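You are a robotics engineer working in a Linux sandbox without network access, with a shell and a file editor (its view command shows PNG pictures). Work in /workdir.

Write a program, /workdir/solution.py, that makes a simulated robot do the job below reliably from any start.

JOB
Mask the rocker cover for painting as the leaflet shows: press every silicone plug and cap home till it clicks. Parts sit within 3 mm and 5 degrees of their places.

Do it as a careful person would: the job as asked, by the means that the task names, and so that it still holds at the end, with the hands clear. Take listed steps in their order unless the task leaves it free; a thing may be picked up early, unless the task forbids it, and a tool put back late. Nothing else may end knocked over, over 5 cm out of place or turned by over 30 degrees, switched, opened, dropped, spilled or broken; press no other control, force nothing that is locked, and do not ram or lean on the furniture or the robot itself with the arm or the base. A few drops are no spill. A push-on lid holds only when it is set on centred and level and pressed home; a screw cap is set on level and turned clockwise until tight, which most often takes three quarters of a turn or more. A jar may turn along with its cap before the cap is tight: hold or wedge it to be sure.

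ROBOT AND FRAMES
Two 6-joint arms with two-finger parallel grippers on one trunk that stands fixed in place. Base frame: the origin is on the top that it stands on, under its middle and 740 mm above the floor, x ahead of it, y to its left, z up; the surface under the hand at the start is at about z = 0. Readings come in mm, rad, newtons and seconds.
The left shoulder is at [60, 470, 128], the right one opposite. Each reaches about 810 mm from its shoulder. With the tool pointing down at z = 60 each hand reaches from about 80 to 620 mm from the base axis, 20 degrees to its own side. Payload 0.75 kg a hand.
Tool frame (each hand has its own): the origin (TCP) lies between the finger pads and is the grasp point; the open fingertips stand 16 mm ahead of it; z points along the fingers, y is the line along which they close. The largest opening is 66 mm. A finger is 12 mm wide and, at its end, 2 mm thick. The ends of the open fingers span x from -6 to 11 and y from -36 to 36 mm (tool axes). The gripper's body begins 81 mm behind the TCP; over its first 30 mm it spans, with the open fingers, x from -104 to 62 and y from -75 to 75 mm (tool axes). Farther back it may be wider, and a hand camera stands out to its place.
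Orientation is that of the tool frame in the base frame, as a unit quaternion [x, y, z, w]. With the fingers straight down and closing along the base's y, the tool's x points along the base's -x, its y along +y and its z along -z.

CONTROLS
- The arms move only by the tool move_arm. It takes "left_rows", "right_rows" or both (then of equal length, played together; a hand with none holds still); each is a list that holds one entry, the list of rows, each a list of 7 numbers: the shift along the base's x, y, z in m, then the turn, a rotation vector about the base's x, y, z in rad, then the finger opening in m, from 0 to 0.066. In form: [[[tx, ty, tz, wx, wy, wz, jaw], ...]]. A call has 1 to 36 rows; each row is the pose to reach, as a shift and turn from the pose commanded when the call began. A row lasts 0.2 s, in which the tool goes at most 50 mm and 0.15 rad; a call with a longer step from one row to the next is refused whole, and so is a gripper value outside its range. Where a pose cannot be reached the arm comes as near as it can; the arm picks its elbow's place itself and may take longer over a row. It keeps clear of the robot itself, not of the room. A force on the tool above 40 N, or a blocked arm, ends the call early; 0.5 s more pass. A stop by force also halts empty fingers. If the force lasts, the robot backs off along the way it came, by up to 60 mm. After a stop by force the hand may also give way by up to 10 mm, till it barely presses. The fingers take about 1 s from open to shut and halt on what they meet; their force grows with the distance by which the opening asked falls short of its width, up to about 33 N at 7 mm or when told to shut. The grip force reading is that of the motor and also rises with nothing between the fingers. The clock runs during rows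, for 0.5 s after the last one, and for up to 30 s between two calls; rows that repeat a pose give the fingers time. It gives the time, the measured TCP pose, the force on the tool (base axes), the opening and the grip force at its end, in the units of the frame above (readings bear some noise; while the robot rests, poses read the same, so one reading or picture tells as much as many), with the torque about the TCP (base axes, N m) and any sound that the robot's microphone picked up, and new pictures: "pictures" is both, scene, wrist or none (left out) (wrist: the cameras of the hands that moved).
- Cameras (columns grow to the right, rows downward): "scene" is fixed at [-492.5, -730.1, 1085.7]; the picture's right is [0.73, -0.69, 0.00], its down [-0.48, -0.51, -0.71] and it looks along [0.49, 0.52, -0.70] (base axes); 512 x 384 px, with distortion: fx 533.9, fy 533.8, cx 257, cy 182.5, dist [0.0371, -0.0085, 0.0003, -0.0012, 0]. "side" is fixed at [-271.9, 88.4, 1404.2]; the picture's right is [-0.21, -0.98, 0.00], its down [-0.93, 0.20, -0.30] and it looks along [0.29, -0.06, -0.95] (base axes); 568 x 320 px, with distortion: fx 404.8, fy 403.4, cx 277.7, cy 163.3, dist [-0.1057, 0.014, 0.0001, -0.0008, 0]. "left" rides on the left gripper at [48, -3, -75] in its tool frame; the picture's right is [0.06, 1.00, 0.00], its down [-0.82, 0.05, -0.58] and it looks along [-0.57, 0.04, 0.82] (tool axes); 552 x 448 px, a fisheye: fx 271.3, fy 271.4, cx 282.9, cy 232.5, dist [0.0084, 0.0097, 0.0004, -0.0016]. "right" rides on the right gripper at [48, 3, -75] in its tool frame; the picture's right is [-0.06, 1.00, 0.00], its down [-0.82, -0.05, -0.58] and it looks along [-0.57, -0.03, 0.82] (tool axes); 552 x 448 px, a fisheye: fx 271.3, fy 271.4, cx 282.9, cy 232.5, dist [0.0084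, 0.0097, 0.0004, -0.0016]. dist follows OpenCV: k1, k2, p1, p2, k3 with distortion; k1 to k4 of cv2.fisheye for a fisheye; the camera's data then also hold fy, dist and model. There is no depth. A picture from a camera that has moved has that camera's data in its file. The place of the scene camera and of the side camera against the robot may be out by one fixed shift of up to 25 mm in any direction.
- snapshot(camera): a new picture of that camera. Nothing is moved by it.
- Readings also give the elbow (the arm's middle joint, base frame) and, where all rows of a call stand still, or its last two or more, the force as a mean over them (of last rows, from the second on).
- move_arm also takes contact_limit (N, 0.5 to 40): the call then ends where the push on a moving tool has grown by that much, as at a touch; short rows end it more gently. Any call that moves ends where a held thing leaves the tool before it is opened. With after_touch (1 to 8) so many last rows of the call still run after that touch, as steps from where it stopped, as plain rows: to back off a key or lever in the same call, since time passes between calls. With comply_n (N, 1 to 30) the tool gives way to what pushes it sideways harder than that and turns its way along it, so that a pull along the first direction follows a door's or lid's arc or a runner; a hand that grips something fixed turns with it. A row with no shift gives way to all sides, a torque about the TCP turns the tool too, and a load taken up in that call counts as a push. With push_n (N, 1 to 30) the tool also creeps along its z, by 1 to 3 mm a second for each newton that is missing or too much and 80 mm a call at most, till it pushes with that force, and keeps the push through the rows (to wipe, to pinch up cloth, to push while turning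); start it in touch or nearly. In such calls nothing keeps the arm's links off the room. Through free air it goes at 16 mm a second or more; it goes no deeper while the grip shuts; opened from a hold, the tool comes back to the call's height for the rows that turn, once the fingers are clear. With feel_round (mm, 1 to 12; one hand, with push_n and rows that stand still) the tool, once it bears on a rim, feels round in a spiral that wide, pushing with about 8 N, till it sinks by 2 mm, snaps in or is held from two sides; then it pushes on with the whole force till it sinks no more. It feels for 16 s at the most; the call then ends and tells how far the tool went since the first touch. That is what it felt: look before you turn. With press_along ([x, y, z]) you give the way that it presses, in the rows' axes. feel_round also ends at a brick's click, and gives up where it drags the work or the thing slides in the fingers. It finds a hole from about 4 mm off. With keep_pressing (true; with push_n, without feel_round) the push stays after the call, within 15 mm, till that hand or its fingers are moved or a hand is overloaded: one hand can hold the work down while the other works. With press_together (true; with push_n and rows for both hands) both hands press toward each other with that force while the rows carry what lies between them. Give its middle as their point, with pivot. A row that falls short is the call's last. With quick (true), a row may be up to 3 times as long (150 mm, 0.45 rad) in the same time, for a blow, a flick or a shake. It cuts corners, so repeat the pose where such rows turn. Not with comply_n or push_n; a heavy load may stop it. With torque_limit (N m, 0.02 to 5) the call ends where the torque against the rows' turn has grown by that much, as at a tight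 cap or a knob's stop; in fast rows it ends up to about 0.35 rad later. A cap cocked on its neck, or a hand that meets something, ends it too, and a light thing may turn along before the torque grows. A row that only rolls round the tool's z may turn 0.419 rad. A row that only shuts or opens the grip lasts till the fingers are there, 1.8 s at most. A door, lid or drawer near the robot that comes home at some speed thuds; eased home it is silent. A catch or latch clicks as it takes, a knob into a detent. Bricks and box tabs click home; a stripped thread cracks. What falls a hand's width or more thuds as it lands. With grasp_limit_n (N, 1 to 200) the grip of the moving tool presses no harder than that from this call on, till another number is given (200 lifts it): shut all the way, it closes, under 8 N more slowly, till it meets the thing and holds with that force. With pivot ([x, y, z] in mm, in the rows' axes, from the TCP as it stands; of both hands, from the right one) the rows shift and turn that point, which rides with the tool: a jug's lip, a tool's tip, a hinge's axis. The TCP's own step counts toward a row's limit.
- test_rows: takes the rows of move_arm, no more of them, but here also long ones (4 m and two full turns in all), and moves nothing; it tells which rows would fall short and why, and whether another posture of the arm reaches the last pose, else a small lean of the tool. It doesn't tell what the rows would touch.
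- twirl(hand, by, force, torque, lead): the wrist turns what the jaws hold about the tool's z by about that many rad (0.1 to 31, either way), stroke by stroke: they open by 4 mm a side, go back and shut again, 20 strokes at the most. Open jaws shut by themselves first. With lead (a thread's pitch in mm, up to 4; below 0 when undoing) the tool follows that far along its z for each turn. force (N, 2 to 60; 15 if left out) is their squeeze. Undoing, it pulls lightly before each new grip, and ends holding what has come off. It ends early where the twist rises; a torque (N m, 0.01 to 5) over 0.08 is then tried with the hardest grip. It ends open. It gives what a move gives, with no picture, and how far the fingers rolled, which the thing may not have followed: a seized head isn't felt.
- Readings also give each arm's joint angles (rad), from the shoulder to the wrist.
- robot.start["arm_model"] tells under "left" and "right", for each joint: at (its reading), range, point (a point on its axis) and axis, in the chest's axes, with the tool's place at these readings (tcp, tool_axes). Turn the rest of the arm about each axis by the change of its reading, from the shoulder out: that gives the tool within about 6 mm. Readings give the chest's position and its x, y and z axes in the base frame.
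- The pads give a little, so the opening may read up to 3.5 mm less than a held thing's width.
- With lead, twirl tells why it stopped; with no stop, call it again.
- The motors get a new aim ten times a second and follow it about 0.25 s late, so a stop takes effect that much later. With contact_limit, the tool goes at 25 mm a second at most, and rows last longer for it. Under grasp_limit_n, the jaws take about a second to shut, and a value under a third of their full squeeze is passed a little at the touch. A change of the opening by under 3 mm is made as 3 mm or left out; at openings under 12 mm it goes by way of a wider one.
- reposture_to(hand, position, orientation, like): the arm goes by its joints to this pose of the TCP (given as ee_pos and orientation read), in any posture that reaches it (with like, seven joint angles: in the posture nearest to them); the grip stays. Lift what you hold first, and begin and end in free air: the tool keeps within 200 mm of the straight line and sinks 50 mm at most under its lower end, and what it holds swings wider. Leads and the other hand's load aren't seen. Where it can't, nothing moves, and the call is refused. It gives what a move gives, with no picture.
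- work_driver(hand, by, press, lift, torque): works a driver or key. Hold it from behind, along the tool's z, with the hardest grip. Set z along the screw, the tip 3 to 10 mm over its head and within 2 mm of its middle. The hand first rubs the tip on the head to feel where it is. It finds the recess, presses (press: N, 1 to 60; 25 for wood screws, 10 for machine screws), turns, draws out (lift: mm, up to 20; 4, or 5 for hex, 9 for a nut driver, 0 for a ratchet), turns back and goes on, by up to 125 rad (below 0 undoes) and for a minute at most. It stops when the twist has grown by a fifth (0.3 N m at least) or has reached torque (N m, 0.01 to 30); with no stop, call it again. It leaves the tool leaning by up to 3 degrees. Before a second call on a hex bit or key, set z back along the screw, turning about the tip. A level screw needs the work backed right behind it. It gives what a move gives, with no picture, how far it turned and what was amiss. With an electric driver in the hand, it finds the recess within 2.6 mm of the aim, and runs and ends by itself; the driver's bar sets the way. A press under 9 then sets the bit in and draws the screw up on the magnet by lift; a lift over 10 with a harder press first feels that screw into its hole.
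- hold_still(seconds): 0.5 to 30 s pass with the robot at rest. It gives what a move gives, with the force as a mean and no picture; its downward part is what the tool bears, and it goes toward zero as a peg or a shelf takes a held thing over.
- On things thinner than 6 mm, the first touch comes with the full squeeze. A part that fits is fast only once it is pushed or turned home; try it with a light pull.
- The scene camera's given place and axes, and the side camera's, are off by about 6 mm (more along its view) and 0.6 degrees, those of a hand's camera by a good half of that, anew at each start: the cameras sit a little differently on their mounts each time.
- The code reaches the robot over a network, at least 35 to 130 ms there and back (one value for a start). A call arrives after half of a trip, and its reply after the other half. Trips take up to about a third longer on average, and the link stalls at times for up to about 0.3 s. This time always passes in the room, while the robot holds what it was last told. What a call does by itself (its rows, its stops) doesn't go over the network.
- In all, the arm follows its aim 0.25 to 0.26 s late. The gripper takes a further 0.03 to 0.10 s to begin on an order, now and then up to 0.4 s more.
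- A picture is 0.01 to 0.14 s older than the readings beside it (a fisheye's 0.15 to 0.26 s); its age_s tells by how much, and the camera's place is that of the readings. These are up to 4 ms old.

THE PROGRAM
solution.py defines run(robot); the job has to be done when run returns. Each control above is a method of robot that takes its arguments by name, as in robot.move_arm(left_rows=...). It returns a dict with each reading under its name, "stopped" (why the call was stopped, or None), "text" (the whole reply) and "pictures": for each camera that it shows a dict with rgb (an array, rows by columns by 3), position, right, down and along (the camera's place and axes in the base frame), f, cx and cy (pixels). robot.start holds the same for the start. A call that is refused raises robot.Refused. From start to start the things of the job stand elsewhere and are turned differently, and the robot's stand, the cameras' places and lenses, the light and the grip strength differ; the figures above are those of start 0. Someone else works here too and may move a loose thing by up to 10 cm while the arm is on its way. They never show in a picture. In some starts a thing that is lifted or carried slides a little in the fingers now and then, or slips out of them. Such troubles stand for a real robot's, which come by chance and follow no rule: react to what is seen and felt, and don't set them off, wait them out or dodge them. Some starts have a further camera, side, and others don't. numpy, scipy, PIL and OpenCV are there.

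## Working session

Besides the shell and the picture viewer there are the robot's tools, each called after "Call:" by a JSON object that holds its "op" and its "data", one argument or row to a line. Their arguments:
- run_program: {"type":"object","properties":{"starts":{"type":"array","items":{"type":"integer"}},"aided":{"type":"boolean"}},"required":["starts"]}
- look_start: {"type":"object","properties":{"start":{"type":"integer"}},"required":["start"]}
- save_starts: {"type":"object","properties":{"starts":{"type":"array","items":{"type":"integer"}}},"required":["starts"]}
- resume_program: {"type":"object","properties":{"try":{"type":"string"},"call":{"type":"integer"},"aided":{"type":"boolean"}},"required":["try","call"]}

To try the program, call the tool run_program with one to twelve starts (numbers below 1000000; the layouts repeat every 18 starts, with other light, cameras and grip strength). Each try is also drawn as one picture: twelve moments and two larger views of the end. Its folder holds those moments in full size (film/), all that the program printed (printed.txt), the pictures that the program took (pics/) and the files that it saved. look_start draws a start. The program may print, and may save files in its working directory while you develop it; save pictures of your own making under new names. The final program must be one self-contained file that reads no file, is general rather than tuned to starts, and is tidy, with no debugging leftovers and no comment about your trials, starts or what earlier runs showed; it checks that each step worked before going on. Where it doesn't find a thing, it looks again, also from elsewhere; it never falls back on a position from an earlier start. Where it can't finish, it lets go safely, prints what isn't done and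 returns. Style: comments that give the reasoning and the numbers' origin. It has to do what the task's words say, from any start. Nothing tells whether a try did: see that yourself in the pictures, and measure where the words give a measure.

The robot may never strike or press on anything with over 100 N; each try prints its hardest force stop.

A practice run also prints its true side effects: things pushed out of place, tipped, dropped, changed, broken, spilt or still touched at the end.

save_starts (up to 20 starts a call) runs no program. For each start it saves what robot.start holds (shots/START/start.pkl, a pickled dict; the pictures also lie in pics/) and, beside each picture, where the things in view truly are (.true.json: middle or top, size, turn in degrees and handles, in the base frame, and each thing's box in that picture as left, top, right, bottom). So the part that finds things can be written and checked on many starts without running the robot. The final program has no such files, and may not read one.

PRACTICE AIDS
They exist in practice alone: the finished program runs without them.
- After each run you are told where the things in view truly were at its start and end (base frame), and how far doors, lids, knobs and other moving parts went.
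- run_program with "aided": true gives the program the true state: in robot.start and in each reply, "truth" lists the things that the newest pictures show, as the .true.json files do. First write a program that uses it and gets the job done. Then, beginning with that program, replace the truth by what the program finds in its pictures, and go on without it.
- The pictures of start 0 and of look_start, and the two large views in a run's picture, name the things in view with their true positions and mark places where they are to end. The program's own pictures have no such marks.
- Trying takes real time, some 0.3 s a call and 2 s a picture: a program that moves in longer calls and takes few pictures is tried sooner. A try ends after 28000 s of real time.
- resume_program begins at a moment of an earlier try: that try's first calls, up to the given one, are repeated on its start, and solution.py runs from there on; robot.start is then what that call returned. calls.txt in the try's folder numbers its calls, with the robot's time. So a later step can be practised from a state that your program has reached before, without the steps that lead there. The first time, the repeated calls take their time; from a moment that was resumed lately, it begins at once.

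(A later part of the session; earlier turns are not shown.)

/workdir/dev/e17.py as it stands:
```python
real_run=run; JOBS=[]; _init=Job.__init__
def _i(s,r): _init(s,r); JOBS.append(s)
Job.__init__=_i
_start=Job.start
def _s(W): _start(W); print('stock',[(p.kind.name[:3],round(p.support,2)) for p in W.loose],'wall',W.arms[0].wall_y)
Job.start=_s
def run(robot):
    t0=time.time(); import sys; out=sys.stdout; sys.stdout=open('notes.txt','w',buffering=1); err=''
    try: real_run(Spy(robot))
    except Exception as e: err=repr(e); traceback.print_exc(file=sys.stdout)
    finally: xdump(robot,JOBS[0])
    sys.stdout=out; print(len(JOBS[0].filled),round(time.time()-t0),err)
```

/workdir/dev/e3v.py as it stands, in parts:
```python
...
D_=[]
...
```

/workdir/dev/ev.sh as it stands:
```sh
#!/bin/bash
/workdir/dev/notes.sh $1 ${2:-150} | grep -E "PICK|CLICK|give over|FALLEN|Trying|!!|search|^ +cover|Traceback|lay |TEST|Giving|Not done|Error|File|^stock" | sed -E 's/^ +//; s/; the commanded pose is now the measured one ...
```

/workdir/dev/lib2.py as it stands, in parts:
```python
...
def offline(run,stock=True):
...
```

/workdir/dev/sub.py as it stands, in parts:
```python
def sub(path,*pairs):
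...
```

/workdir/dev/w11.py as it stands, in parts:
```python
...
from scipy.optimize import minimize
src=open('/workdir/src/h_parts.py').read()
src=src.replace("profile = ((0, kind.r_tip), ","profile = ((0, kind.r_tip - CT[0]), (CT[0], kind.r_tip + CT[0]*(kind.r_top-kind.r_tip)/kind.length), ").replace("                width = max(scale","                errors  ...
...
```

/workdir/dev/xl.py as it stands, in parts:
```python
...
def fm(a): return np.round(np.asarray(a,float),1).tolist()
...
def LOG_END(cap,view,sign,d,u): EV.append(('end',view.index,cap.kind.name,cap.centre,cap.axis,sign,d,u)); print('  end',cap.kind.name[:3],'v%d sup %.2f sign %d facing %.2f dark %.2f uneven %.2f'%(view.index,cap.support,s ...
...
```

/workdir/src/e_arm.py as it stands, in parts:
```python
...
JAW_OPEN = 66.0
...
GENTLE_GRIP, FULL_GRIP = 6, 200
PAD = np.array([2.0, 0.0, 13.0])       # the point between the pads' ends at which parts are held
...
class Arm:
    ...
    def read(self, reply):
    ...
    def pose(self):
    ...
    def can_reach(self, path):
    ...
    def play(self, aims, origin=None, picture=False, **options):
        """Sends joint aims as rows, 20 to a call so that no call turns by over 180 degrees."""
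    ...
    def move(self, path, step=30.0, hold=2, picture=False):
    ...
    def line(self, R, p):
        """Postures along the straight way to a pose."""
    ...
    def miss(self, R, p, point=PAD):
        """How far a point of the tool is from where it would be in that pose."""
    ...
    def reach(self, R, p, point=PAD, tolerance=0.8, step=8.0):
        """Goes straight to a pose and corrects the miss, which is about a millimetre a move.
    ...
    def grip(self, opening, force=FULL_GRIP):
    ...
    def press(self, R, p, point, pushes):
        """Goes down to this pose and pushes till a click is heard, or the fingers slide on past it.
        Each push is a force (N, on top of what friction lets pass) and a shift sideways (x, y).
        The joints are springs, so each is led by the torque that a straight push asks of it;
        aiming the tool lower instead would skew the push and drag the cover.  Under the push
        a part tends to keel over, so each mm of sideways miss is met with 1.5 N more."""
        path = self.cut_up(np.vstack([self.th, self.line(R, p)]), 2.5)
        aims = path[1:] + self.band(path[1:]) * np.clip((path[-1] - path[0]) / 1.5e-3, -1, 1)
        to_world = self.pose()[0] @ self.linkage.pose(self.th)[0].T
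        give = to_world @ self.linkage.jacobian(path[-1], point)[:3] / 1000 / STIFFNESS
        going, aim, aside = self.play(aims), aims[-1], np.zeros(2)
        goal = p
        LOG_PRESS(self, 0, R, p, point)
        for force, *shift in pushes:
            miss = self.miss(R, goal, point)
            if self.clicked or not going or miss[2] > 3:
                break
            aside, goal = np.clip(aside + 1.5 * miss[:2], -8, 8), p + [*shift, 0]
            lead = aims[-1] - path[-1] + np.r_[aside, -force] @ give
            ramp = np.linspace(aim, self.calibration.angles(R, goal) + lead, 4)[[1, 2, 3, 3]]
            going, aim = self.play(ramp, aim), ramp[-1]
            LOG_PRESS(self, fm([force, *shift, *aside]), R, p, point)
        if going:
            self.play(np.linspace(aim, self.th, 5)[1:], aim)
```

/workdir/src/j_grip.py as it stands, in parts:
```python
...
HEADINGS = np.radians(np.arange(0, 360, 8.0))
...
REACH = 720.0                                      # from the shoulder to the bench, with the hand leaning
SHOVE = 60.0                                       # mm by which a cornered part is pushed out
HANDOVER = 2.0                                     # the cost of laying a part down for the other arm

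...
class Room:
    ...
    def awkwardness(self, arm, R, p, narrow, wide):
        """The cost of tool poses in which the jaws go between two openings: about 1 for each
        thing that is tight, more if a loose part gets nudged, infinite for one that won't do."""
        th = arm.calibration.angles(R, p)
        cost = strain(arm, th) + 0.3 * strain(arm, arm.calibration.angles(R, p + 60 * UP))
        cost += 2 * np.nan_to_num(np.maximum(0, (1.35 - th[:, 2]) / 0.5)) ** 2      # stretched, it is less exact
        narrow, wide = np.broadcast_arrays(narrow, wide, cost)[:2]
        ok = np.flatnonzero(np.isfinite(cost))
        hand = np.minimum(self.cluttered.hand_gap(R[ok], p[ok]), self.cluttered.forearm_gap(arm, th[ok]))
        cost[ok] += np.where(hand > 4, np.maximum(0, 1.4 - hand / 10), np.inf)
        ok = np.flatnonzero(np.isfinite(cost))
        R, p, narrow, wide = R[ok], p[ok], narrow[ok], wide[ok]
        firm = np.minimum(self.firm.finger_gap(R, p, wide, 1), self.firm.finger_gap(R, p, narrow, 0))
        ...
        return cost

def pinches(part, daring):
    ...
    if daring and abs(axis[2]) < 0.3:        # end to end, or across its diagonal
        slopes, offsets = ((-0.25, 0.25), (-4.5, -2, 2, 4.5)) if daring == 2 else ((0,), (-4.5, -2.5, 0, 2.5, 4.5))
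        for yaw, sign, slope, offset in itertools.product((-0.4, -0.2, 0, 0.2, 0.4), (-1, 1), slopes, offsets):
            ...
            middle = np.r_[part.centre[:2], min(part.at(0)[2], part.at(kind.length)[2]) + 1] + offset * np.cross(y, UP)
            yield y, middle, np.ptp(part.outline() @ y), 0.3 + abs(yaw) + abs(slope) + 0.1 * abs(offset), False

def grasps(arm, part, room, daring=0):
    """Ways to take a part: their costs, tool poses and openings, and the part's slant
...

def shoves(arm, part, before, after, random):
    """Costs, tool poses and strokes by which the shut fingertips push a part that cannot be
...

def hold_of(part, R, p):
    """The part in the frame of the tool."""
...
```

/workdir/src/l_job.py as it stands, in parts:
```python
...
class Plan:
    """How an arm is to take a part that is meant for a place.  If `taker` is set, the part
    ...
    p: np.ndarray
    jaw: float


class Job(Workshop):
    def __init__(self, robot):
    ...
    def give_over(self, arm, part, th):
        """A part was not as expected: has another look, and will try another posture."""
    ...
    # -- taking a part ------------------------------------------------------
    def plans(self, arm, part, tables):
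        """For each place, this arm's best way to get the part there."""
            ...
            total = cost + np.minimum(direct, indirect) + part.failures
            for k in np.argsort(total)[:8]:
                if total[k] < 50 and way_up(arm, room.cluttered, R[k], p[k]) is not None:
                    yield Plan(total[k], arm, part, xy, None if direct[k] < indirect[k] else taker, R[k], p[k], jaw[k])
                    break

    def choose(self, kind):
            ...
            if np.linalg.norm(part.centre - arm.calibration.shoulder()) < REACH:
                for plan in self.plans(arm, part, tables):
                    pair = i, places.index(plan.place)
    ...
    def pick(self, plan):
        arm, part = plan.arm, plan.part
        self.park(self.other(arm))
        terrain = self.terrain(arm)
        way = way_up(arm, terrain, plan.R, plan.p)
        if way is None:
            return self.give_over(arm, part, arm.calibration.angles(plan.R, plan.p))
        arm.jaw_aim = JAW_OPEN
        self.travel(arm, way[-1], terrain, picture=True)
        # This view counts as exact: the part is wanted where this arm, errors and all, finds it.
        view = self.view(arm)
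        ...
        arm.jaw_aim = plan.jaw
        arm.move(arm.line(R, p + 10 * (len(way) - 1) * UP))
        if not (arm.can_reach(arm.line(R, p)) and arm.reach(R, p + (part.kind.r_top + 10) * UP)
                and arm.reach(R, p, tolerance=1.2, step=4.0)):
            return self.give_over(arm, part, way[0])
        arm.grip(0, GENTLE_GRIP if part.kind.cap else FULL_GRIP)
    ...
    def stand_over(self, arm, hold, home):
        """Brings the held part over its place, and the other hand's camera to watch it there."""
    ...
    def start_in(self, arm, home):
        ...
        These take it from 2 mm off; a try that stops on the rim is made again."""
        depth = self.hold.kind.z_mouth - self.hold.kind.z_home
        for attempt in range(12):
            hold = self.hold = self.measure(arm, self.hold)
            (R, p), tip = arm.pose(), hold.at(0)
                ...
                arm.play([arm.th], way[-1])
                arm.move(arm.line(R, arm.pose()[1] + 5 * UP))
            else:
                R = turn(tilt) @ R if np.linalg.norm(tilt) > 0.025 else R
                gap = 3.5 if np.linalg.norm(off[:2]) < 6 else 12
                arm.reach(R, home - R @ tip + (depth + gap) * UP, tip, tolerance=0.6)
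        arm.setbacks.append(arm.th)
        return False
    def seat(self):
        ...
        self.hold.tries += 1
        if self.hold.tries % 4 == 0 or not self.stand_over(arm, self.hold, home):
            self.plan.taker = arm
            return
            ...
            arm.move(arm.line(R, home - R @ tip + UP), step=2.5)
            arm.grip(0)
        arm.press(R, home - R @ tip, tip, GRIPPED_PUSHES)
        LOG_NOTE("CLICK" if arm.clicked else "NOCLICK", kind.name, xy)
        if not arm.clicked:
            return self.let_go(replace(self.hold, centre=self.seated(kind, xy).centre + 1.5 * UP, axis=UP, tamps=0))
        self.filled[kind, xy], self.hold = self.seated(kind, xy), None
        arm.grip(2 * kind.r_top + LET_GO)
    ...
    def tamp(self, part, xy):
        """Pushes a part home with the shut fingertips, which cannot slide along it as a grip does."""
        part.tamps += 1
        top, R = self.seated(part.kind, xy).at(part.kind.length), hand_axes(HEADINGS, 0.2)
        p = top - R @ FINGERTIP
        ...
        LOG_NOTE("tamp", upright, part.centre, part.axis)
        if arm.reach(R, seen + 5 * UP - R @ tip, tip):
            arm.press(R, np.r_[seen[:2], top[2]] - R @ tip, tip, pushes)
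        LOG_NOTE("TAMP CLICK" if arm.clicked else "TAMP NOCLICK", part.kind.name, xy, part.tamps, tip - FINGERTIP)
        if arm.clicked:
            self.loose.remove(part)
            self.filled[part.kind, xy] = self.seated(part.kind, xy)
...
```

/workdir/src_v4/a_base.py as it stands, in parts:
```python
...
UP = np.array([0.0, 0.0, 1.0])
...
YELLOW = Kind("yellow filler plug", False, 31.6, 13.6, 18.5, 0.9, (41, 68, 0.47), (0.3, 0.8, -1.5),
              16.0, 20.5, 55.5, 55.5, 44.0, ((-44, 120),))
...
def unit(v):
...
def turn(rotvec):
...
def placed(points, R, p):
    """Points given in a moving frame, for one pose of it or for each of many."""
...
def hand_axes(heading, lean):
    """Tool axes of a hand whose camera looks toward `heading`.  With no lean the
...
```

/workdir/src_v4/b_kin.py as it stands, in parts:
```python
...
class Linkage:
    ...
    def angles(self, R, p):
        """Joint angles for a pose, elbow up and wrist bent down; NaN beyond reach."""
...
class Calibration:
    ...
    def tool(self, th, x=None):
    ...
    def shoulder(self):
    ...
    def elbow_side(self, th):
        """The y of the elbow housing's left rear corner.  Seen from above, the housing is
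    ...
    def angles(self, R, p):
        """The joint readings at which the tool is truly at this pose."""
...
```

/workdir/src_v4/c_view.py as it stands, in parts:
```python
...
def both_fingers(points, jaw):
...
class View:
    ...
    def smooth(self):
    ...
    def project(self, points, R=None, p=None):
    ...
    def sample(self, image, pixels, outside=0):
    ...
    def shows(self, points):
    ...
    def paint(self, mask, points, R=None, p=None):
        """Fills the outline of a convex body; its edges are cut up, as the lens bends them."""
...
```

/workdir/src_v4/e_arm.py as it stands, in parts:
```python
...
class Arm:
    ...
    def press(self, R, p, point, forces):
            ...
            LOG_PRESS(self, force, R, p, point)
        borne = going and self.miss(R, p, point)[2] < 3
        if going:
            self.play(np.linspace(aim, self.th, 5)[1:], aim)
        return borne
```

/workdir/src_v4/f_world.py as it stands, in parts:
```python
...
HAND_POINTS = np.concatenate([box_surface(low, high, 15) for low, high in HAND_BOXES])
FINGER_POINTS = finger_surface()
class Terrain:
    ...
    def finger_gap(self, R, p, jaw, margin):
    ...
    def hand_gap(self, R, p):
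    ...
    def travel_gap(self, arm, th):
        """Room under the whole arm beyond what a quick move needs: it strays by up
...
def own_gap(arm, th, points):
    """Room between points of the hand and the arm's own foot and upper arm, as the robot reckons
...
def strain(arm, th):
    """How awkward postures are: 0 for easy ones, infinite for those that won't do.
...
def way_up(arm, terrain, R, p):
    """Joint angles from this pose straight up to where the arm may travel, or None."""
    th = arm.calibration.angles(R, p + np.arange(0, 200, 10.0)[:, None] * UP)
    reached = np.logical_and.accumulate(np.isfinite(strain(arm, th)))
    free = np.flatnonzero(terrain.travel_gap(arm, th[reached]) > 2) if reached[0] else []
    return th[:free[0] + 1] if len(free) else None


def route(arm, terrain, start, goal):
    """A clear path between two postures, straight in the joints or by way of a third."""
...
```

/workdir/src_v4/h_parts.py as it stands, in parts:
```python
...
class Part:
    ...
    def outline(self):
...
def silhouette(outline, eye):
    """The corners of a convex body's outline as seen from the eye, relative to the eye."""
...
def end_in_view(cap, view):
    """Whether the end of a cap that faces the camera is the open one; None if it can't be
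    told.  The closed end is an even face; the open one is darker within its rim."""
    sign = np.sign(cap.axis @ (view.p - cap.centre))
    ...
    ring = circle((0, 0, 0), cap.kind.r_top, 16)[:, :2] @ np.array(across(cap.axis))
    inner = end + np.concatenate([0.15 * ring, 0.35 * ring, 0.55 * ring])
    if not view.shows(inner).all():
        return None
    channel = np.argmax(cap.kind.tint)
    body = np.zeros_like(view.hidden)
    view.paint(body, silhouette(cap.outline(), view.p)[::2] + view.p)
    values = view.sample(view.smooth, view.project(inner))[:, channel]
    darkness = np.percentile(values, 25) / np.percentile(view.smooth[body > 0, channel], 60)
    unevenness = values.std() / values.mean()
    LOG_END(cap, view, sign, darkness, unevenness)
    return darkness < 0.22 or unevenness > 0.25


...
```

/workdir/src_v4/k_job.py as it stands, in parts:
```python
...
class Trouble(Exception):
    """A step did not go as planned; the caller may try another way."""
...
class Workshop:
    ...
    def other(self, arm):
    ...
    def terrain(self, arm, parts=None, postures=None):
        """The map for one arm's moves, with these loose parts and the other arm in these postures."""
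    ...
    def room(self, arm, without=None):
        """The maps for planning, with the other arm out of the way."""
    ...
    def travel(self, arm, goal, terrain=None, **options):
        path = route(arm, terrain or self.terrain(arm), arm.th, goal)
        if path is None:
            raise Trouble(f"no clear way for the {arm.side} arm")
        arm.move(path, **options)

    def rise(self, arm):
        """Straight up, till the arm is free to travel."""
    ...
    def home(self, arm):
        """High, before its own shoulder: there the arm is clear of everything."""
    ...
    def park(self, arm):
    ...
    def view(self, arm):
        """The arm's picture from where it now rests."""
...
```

```bash
cd /workdir/dev; cat > g4.py <<'EOF'
from lib2 import *
W,V=offline(sys.argv[1]); A=W.arms[0]
part=min(W.loose,key=lambda p:np.linalg.norm((p.centre-A.calibration.shoulder())[:2]))
W.loose=[p for p in W.loose if p is part or p.kind.cap]
before,after=W.room(A),W.room(A,without=part); rng=np.random.default_rng(0); n=30000
R=turn(rng.uniform(-0.9,0.9,(n,3))*[1,1,0])@hand_axes(rng.choice(HEADINGS,n),0.0)
p=np.c_[rng.uniform(-64,-48,n),rng.uniform(357,366,n),np.zeros(n)]-R@np.array([2,0,17.])
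p[:,2]+=2-placed(np.concatenate(both_fingers(FINGER_POINTS,0.0)),R,p)[...,2].min(1)
th=A.calibration.angles(R,p); st=np.isfinite(strain(A,th)); print('strain',st.sum(),np.isfinite(strain(A,A.calibration.angles(R,p+60*UP))).sum())
R,p,th=R[st],p[st],th[st]; e2=A.calibration.elbow_side(A.calibration.angles(R,p+60*UP))
own=np.array([own_gap(A,th,pts) for pts in (HAND_POINTS[::3],*both_fingers(FINGER_POINTS[::5],0.))]).T
z=np.zeros(len(R)); firm=before.firm.finger_gap(R,p,z,0); hand=before.cluttered.hand_gap(R,p); cl=before.cluttered.finger_gap(R,p,z,0)
m=np.minimum.reduce([own.min(1),firm,hand-4])
print((own.min(1)>0).sum(),(firm>0).sum(),(hand>4).sum(),(m>0).sum())
for k in np.argsort(-m)[:12]: print(fm(R[k][:,2]*10),fm(R[k][:,0]*10),fm(p[k]+R[k]@[2,0,17]),'own',fm(own[k]),'firm %.1f hand %.1f clut %.1f elb %.0f %.0f'%(firm[k],hand[k],cl[k],A.calibration.elbow_side(th[k]),e2[k]))
EOF
python3 g4.py 032_start64
```

```text
strain 11319 10742
5660 1709 4080 42
[-6.3, 0.7, -7.7] [-6.7, -5.5, 5.0] [-50.1, 363.4, 6.0] own [8.5, 5.1, 7.2] firm 2.0 hand 18.4 clut -13.4 elb 519 553
[-6.9, 0.4, -7.2] [6.8, 3.6, -6.4] [-52.2, 364.1, 6.5] own [4.6, 9.4, 2.5] firm 2.0 hand 22.3 clut -13.4 elb 514 547
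[-6.7, 0.3, -7.4] [6.6, 4.8, -5.8] [-53.5, 363.7, 6.3] own [5.7, 9.8, 2.8] firm 2.0 hand 28.1 clut -12.2 elb 518 551
[-5.9, 1.6, -7.9] [7.3, 5.1, -4.5] [-55.1, 365.6, 5.8] own [7.9, 8.9, 2.3] firm 2.0 hand 26.9 clut -10.5 elb 521 559
[-7.2, 0.4, -7.0] [-6.0, -5.4, 5.9] [-49.5, 365.9, 6.5] own [2.2, 2.5, 4.7] firm 2.0 hand 9.8 clut -11.7 elb 509 540
[-6.2, 1.5, -7.7] [7.2, 5.1, -4.8] [-52.2, 365.3, 5.9] own [10.8, 9.4, 3.7] firm 1.6 hand 25.7 clut -12.1 elb 516 553
[-1.1, 3.0, -9.5] [9.9, -0.5, -1.3] [-57.7, 364.6, 3.8] own [14.9, 9.8, 2.0] firm 1.5 hand 35.4 clut -4.2 elb 570 619
[-6.8, 0.1, -7.3] [-7.1, -2.8, 6.5] [-48.9, 364.0, 6.4] own [6.5, 2.4, 8.2] firm 1.5 hand 9.6 clut -13.4 elb 516 547
[-0.6, 3.0, -9.5] [-10.0, -0.1, 0.6] [-63.2, 365.2, 3.4] own [13.3, 1.2, 10.1] firm 1.6 hand 34.1 clut 1.6 elb 572 623
[-0.9, 3.4, -9.4] [9.7, -1.8, -1.5] [-54.2, 366.0, 4.0] own [15.3, 7.8, 1.6] firm 1.2 hand 45.2 clut -13.4 elb 561 611
[-5.4, 1.4, -8.3] [-8.2, -3.1, 4.8] [-49.6, 363.8, 5.7] own [7.2, 3.8, 9.5] firm 1.1 hand 30.5 clut -13.4 elb 530 567
[-6.0, 1.5, -7.8] [1.4, -9.4, -3.0] [-51.3, 365.7, 5.2] own [11.9, 1.0, 1.1] firm 1.5 hand 19.3 clut -13.4 elb 519 556
```

```bash
cd /workdir/dev; python3 - <<'EOF'
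from sub import sub
s=open('/workdir/src/j_grip.py').read()
i=s.index('def shoves('); j=s.index('def hold_of(')
s=s[:i]+s[j:]
s=s.replace('''SHOVE = 60.0                                       # mm by which a cornered part is pushed out
''','')
open('/workdir/src/j_grip.py','w').write(s)
sub('src/j_grip.py',("((0,), (-4.5, -2.5, 0, 2.5, 4.5))","((0,), (-7, -5, -2.5, 0, 2.5, 5, 7))"),
("0.3 + abs(yaw) + abs(slope) + 0.1 * abs(offset), False","0.3 + abs(yaw) + abs(slope) + 0.04 * offset ** 2, False"),
("cost = strain(arm, th) + 0.3 * strain(arm, arm.calibration.angles(R, p + 60 * UP))",
 "cost = strain(arm, th) + np.minimum(0.3 * strain(arm, arm.calibration.angles(R, p + 60 * UP)), 1.5)"))
sub('src/f_world.py',('''    """Joint angles from this pose straight up to where the arm may travel, or None."""
    th = arm.calibration.angles(R, p + np.arange(0, 200, 10.0)[:, None] * UP)
    reached = np.logical_and.accumulate(np.isfinite(strain(arm, th)))
    free = np.flatnonzero(terrain.travel_gap(arm, th[reached]) > 2) if reached[0] else []
    return th[:free[0] + 1] if len(free) else None
''','''    """Joint angles from this pose up to where the arm may travel, or None.  Close by the
    arm's foot, straight up would fold it too far; there the way slants outward after 20 mm."""
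    heights = np.arange(0, 200, 10.0)[:, None]
    outward = np.maximum(0, heights - 20) * unit((p - arm.calibration.shoulder()) * [1, 1, 0])
    for slope in (0, 0.4, 0.8, 1.2):
        way = p + heights * UP + slope * outward
        th = arm.calibration.angles(R, way)
        good = np.isfinite(strain(arm, th))
        good[0] = True
        if slope:
            good[3:] &= np.minimum(terrain.finger_gap(R, way, 45.0, 4), terrain.hand_gap(R, way))[3:] > 3
        th = th[np.logical_and.accumulate(good)]
        free = np.flatnonzero(terrain.travel_gap(arm, th) > 2) if np.isfinite(th).all() else []
        if len(free):
            return th[:free[0] + 1]
    return None
'''))
EOF
cat > g3.py <<'EOF'
from lib2 import *
W,V=offline(sys.argv[1]); A=W.arms[0]
part=min(W.loose,key=lambda p:np.linalg.norm((p.centre-A.calibration.shoulder())[:2]))
if part.kind is not YELLOW: W.loose=[p for p in W.loose if p is part or p.kind.cap]
before,after=W.room(A),W.room(A,without=part); t0=time.time()
cost,R,p,jaw,sl=grasps(A,part,after); print('grasp',np.isfinite(cost).sum(),fm(part.centre),time.time()-t0)
for k in np.argsort(cost)[:8]:
    w=way_up(A,before.cluttered,R[k],p[k])
    print('%.1f'%cost[k],fm(R[k][:,2]*10),fm(R[k][:,1]*10),fm(p[k]+R[k]@PAD-part.centre),None if w is None else (len(w),fm(A.calibration.tool(w[-1])[1]-p[k]),route(A,before.cluttered,A.th,w[-1]) is not None,route(A,before.cluttered,w[-1],A.th) is not None))
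EOF
python3 g3.py 032_start64; python3 g3.py 032_start55
```

```text
grasp 8 [-33.9, 361.7, 5.8] 0.8414351940155029
4.7 [-0.3, 5.0, -8.7] [10.0, 0.5, 0.0] [-0.4, 7.0, 3.5] (8, [10.3, -17.1, 70.0], True, True)
5.1 [-0.3, 5.0, -8.7] [10.0, 0.5, 0.0] [-0.4, 7.0, 3.5] (8, [10.3, -17.1, 70.0], True, True)
5.4 [-0.3, 5.0, -8.7] [-10.0, -0.5, 0.0] [-0.3, 5.0, 2.4] (8, [10.4, -17.1, 70.0], True, True)
6.1 [-0.2, 3.4, -9.4] [10.0, 0.5, 0.0] [-0.4, 7.0, 1.1] None
6.1 [-0.2, 4.2, -9.1] [10.0, 0.5, 0.0] [-0.4, 7.0, 2.2] (8, [10.4, -17.1, 70.0], True, True)
6.3 [-0.2, 4.2, -9.1] [-10.0, -0.5, 0.0] [-0.3, 5.0, 1.3] (8, [21.0, -34.0, 70.0], True, True)
6.5 [-0.2, 3.4, -9.4] [10.0, 0.5, 0.0] [-0.4, 7.0, 1.1] None
6.5 [-0.2, 4.2, -9.1] [10.0, 0.5, 0.0] [-0.4, 7.0, 2.2] (8, [10.4, -17.1, 70.0], True, True)Traceback (most recent call last):
  File "/workdir/dev/g3.py", line 2, in <module>
    W,V=offline(sys.argv[1]); A=W.arms[0]
        ~~~~~~~^^^^^^^^^^^^^
  File "/workdir/dev/lib2.py", line 8, in offline
    P,V=load(run); W=Job(types.SimpleNamespace(start=P['start']))
        ~~~~^^^^^
  File "<string>", line 4, in load
FileNotFoundError: [Errno 2] No such file or directory: '/workdir/runs/032_start55/log.pkl'
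```

```bash
cd /workdir; for r in runs/02[4-9]* runs/03[0-2]*; do [ -f $r/notes.txt ] && awk '/^ +F /{l=$0; gsub(/[][,]/," ",l); split(l,a," "); if(a[2]==-1){z=a[5]; n++} if(a[2]==0){j=a[9]; z0=a[5]}} /^ +(NO)?CLICK/{ print $1,$2,"z"z,"z0 "z0,"j"j,"n"n; n=0}' $r/notes.txt; done | sort -k2,2 -k1,1 | awk '{k=$1" "$2; s[k]=s[k]" "$3"/"$6"/"$7} END{for(k in s) print k, s[k]}' | sed 's/[zjn]\([-0-9]\)/\1/g'
```

```text
CLICK green  10.1/11.2/1 10.4/11.0/2 10.7/11.0/1 10.7/11.2/1 11.5/10.8/2 11.6/10.8/1 5.2/11.0/1 5.6/10.9/1 5.7/11.1/1 6.3/11.0/1 6.6/11.1/2 7.4/11.2/1 7.7/11.2/2 7.9/11.2/1 8.0/11.0/1 8.1/11.3/1 8.3/11.1/1 8.4/11.2/1 8.8/11.2/2 8.9/11.2/1 9.0/11.0/1 9.5/11.2/1 9.6/11.0/1
CLICK red  1.2/26.9/1 1.2/26.9/1 1.3/26.6/1 1.7/26.3/1 1.7/26.2/1 1.8/26.9/1 1.9/26.9/1 1.9/27.0/1 1.9/26.6/1 1.9/26.6/1 2.0/26.6/1 2.0/27.0/1 2.0/26.6/1 2.1/26.6/1 2.2/26.9/1 2.2/27.0/1 2.3/26.9/1 2.3/26.6/1 2.4/26.3/1 2.4/26.7/1 2.4/26.4/1 2.9/26.9/1 3.2/26.6/1 3.8/26.9/1 3.8/26.7/1 4.9/26.9/1 5.6/26.9/1
CLICK orange  10.2/17.3/1 10.6/17.0/8 10.9/17.0/1 11.1/17.3/1 11.5/17.1/1 11.9/17.0/1 11.9/17.1/1 12.3/17.1/1 13.0/17.1/1 13.5/17.0/1 15.0/17.0/1 9.8/17.3/1
NOCLICK blue  0.6/13.3/1 1.3/13.6/1 1.3/13.3/1 3.9/13.8/1
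CLICK yellow  1.1/34.7/1 1.2/34.5/1 1.4/34.7/1 1.8/34.2/1 2.0/34.8/1 2.3/34.8/1 2.4/34.6/1 3.2/34.7/1 3.7/34.4/1
NOCLICK orange  11.6/12.8/21 12.5/12.4/11 14.2/16.3/1 15.2/16.8/2 15.5/12.5/29
NOCLICK v48  z/10.4/n
CLICK blue  0.7/13.7/1 1.3/13.3/1 1.4/13.3/1 1.5/13.7/1 1.5/13.7/1 1.5/13.7/1 1.5/13.4/1 1.5/13.6/1 1.6/13.7/1 1.6/13.8/1 1.6/13.6/1 1.7/13.8/1 1.7/13.9/1 1.7/13.6/1 1.8/13.8/1 1.8/13.8/1 1.9/13.6/1 2.0/13.7/1 2.0/13.8/1 2.1/13.7/1 2.5/13.8/1 2.5/13.8/1 2.7/13.7/1 2.7/13.8/1 2.8/13.7/1 2.9/13.8/1 3.2/13.6/1 3.3/13.7/1
```

```bash
cd /workdir/dev; python3 - <<'EOF'
from sub import sub
sub('src/h_parts.py',('''    told.  The closed end is an even face; the open one is darker within its rim."""''','''    told.  The closed end is a face that is even to 10 %.  The open one is uneven, or,
    seen from straight ahead, under half as bright within its rim as on it."""'''),
('''    inner = end + np.concatenate([0.15 * ring, 0.35 * ring, 0.55 * ring])
    if not view.shows(inner).all():
        return None
    channel = np.argmax(cap.kind.tint)
    body = np.zeros_like(view.hidden)
    view.paint(body, silhouette(cap.outline(), view.p)[::2] + view.p)
    values = view.sample(view.smooth, view.project(inner))[:, channel]
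    darkness = np.percentile(values, 25) / np.percentile(view.smooth[body > 0, channel], 60)
    unevenness = values.std() / values.mean()
    LOG_END(cap, view, sign, darkness, unevenness)
    return darkness < 0.22 or unevenness > 0.25
''','''    rings = end + np.array([0.15, 0.35, 0.55, 0.62, 0.72, 0.82])[:, None, None] * ring
    if not view.shows(rings[2]).all():
        return None
    values = view.sample(view.smooth, view.project(rings))[..., np.argmax(cap.kind.tint)]
    darkness = np.percentile(values[:2], 25) / np.percentile(values[3:].max(0), 25)
    unevenness = values[:3].std() / values[:3].mean()
    LOG_END(cap, view, sign, darkness, unevenness)
    if darkness < 0.55 or unevenness > 0.2:
        return True
    return False if darkness > 0.7 and unevenness < 0.13 else None
'''))
sub('src/e_arm.py',("""        if going:
            self.play(np.linspace(aim, self.th, 5)[1:], aim)
""","""        borne = going and self.miss(R, p, point)[2] < 3
        if going:
            self.play(np.linspace(aim, self.th, 5)[1:], aim)
        return borne
"""),("""pushes till a click is heard, or the fingers slide on past it.
""","""pushes till a click is heard.  Returns False if the fingers slid on past it.
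"""))
sub('src/l_job.py',
("""    jaw: float

""","""    jaw: float
    way: np.ndarray                # postures from that pose up into the open

"""),
("""    def plans(self, arm, part, tables):""","""    def plans(self, arm, part, terrain, tables):"""),
("""                if total[k] < 50 and way_up(arm, room.cluttered, R[k], p[k]) is not None:
                    yield Plan(total[k], arm, part, xy, None if direct[k] < indirect[k] else taker, R[k], p[k], jaw[k])
""","""                if total[k] < 50 and (way := way_up(arm, terrain, R[k], p[k])) is not None:
                    yield Plan(total[k], arm, part, xy, None if direct[k] < indirect[k] else taker, R[k], p[k], jaw[k], way)
"""),
("np.argsort(total)[:8]","np.argsort(total)[:16]"),
("self.plans(arm, part, tables)","self.plans(arm, part, rooms[arm].cluttered, tables)"),
("""        arm, part = plan.arm, plan.part
        self.park(self.other(arm))
        terrain = self.terrain(arm)
        way = way_up(arm, terrain, plan.R, plan.p)
        if way is None:
            return self.give_over(arm, part, arm.calibration.angles(plan.R, plan.p))
        arm.jaw_aim = JAW_OPEN
        self.travel(arm, way[-1], terrain, picture=True)
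""","""        arm, part, way = plan.arm, plan.part, plan.way
        self.park(self.other(arm))
        arm.jaw_aim = JAW_OPEN
        self.travel(arm, way[-1], picture=True)
"""),
("""        arm.move(arm.line(R, p + 10 * (len(way) - 1) * UP))
        if not (arm.can_reach(arm.line(R, p)) and arm.reach(R, p + (part.kind.r_top + 10) * UP)
                and arm.reach(R, p, tolerance=1.2, step=4.0)):
""","""        steps = arm.calibration.tool(way)[1] - plan.p + p
        arm.move(arm.line(R, steps[-1]))
        hover = steps[min(2 + int(part.kind.r_top / 10), len(steps) - 1)]      # the fingertips just clear of it
        if not (arm.can_reach(arm.line(R, p)) and arm.reach(R, hover) and arm.reach(R, p, tolerance=1.2, step=4.0)):
"""),
("""        depth = self.hold.kind.z_mouth - self.hold.kind.z_home
        for attempt in range(12):
""","""        depth, bumps = self.hold.kind.z_mouth - self.hold.kind.z_home, 0
        for attempt in range(12):
"""),
("""                arm.move(arm.line(R, arm.pose()[1] + 5 * UP))
            else:""","""                arm.move(arm.line(R, arm.pose()[1] + 5 * UP))
                bumps += 1
                if bumps == 4:
                    self.hold.end_seen = False
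                    break
            else:"""),
("""        if self.hold.tries % 4 == 0 or not self.stand_over(arm, self.hold, home):
""","""        in_doubt = kind.cap and not self.hold.end_seen        # it may be upside down
        if in_doubt or self.hold.tries % 4 == 0 or not self.stand_over(arm, self.hold, home):
"""),
("""            arm.grip(0)
        arm.press(""","""            arm.grip(0)
            if arm.jaw < 1.7 * kind.r_top:     # it gives, so the pin is not in it
                arm.grip(0, GENTLE_GRIP)
                self.hold.end_seen = False
                return self.rise(arm)
        arm.press("""),
("""        if arm.reach(R, seen + 5 * UP - R @ tip, tip):
            arm.press(R, np.r_[seen[:2], top[2]] - R @ tip, tip, pushes)
""","""        borne = arm.reach(R, seen + 5 * UP - R @ tip, tip) and arm.press(R, np.r_[seen[:2], top[2]] - R @ tip, tip, pushes)
"""),
("""        if arm.clicked:
            self.loose.remove(part)""","""        # What stays upright at that height, however it is pushed and stirred, has clicked unheard.
        if arm.clicked or (borne and part.tamps == 3 and np.linalg.norm(upright) < 1.3 and seen[2] < top[2] + 1):
            self.loose.remove(part)"""),
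('''        """Pushes a part home with the shut fingertips, which cannot slide along it as a grip does."""''',
'''        """Pushes a part home with the shut fingertips, which cannot slide along it as a grip does.
        A plug can lean by 15 degrees in its bore but clicks only within 5, so its top is
        first drawn over the bore's middle, and then stirred round that."""'''),
)
sub('src/k_job.py',("""        path = route(arm, terrain or self.terrain(arm), arm.th, goal)
        if path is None:
            raise Trouble(f"no clear way for the {arm.side} arm")
        arm.move(path, **options)
""","""        terrain, home = terrain or self.terrain(arm), arm.linkage.angles(*self.home(arm))
        legs = [route(arm, terrain, arm.th, goal)]
        if legs[0] is None:
            legs = [route(arm, terrain, arm.th, home), route(arm, terrain, home, goal)]
        if any(leg is None for leg in legs):
            arm.setbacks.append(goal)
            raise Trouble(f"no clear way for the {arm.side} arm")
        arm.move(np.concatenate(legs), **options)
"""))
sub('src/f_world.py',("terrain.finger_gap(R, way, 45.0, 4)","terrain.finger_gap(R, way, 45.0, 8)"))
EOF
cat >> e3v.py <<'EOF'
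print([(i,o,end_in_view(cap,v)) for i,(v,cap,s,o) in enumerate(D_) if end_in_view(cap,v)!=o])
EOF
python3 e3v.py | tail -1;  python3 g3.py 032_start64; python3 p6.py; grep -h -E "!!|TEST" ../runs/032*/notes.txt | sed 's/; the commanded pose is now the measured one//' | cut -c1-330
```

```text
[]
grasp 8 [-33.9, 361.7, 5.8] 0.7384233474731445
4.7 [-0.3, 5.0, -8.7] [10.0, 0.5, 0.0] [-0.4, 7.0, 3.5] (8, [10.3, -17.1, 70.0], True, True)
5.1 [-0.3, 5.0, -8.7] [10.0, 0.5, 0.0] [-0.4, 7.0, 3.5] (8, [10.3, -17.1, 70.0], True, True)
5.4 [-0.3, 5.0, -8.7] [-10.0, -0.5, 0.0] [-0.3, 5.0, 2.4] (8, [10.4, -17.1, 70.0], True, True)
6.1 [-0.2, 3.4, -9.4] [10.0, 0.5, 0.0] [-0.4, 7.0, 1.1] None
6.1 [-0.2, 4.2, -9.1] [10.0, 0.5, 0.0] [-0.4, 7.0, 2.2] (8, [10.4, -17.1, 70.0], True, True)
6.3 [-0.2, 4.2, -9.1] [-10.0, -0.5, 0.0] [-0.3, 5.0, 1.3] (8, [21.0, -34.0, 70.0], True, True)
6.5 [-0.2, 3.4, -9.4] [10.0, 0.5, 0.0] [-0.4, 7.0, 1.1] None
6.5 [-0.2, 4.2, -9.1] [10.0, 0.5, 0.0] [-0.4, 7.0, 2.2] (8, [10.4, -17.1, 70.0], True, True)
0 gre 3.6 1.1 3.0 3.7 2.1 1.9 3s
0 yel 0.1 0s
1 yel 3.2 2.0 1.5 3.1 3.2 1.6 3.0 2.0 1.5 3.2 3.8 0.3 11s
2 blu 2.7 3.8 4.0 5.1 2.9 1.4 1.5 3.2 4.9 inf 3.0 2.9 8s
4 blu 0.1 0.1 1.7 0.2 0.1 0.1 0.1 0.1 1.5 0.1 0.1 0.1 2s
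6 blu 0.1 0.1 1.1 1.5 0.3 0.1 0.1 0.4 1.6 0.7 0.1 0.1 3s
7 yel 0.1 2.5 1.5 1.7 1.1 0.2 2.5 2.5 1.5 1.2 0.3 0.2 5s
8 gre 1.3 2.0 0.3 0.3 1.6 1.3 3s
9 yel 0.1 1.2 1.3 0.1 0.1 0.1 0.2 1.3 1.3 0.1 0.2 0.1 3s
10 blu 3.8 inf inf 1.5 3.5 inf 3.8 inf inf inf inf inf 7s
16 blu 1.1 1.9 2.4 2.7 0.3 1.7 2.2 1.9 2.4 3.4 1.7 3.1 6s
16 ora 0.1 0.2 0.1 0.1 1.5 1.3 2s
  !! None ["left hand out of reach, approached as far as the arm can: row 17 (row 17: the arm would meet the robot's body; short by 3.0 mm and 0.017 rad)"]
  !! stopped in row 2 (right hand): the force on the tool passed its limit at 47 N (the readings are from after the stop) []
  !! stopped in row 5 (right hand): the force on the tool passed its limit at 44 N (the readings are from after the stop) []
  !! None ['heard: pop']
  !! stopped in row 5 (right hand): the force on the tool passed its limit at 47 N (the readings are from after the stop) []
  !! None ["left hand out of reach, approached as far as the arm can: row 19 (row 19: the arm can't take that pose from this posture; short by 9.0 mm and 0.07 rad)"]
  !! stopped in row 5 (right hand): the force on the tool passed its limit at 40 N (the readings are from after the stop) []
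```

```bash
cd /workdir && wc -l src/*.py dev/xl.py dev/e17.py && cat dev/mk.sh && dev/mk.sh e17 && wc -l solution.py
```

```text
   132 src/a_base.py
   150 src/b_kin.py
   202 src/c_view.py
   158 src/d_cover.py
   160 src/e_arm.py
   158 src/f_world.py
   108 src/g_things.py
   211 src/h_parts.py
    38 src/i_look.py
   148 src/j_grip.py
   274 src/k_job.py
   446 src/l_job.py
    41 dev/xl.py
    12 dev/e17.py
  2238 total
#!/bin/bash
cd /workdir; cat src/[a-y]_*.py dev/xl.py dev/$1.py > solution.py
2238 solution.py
```

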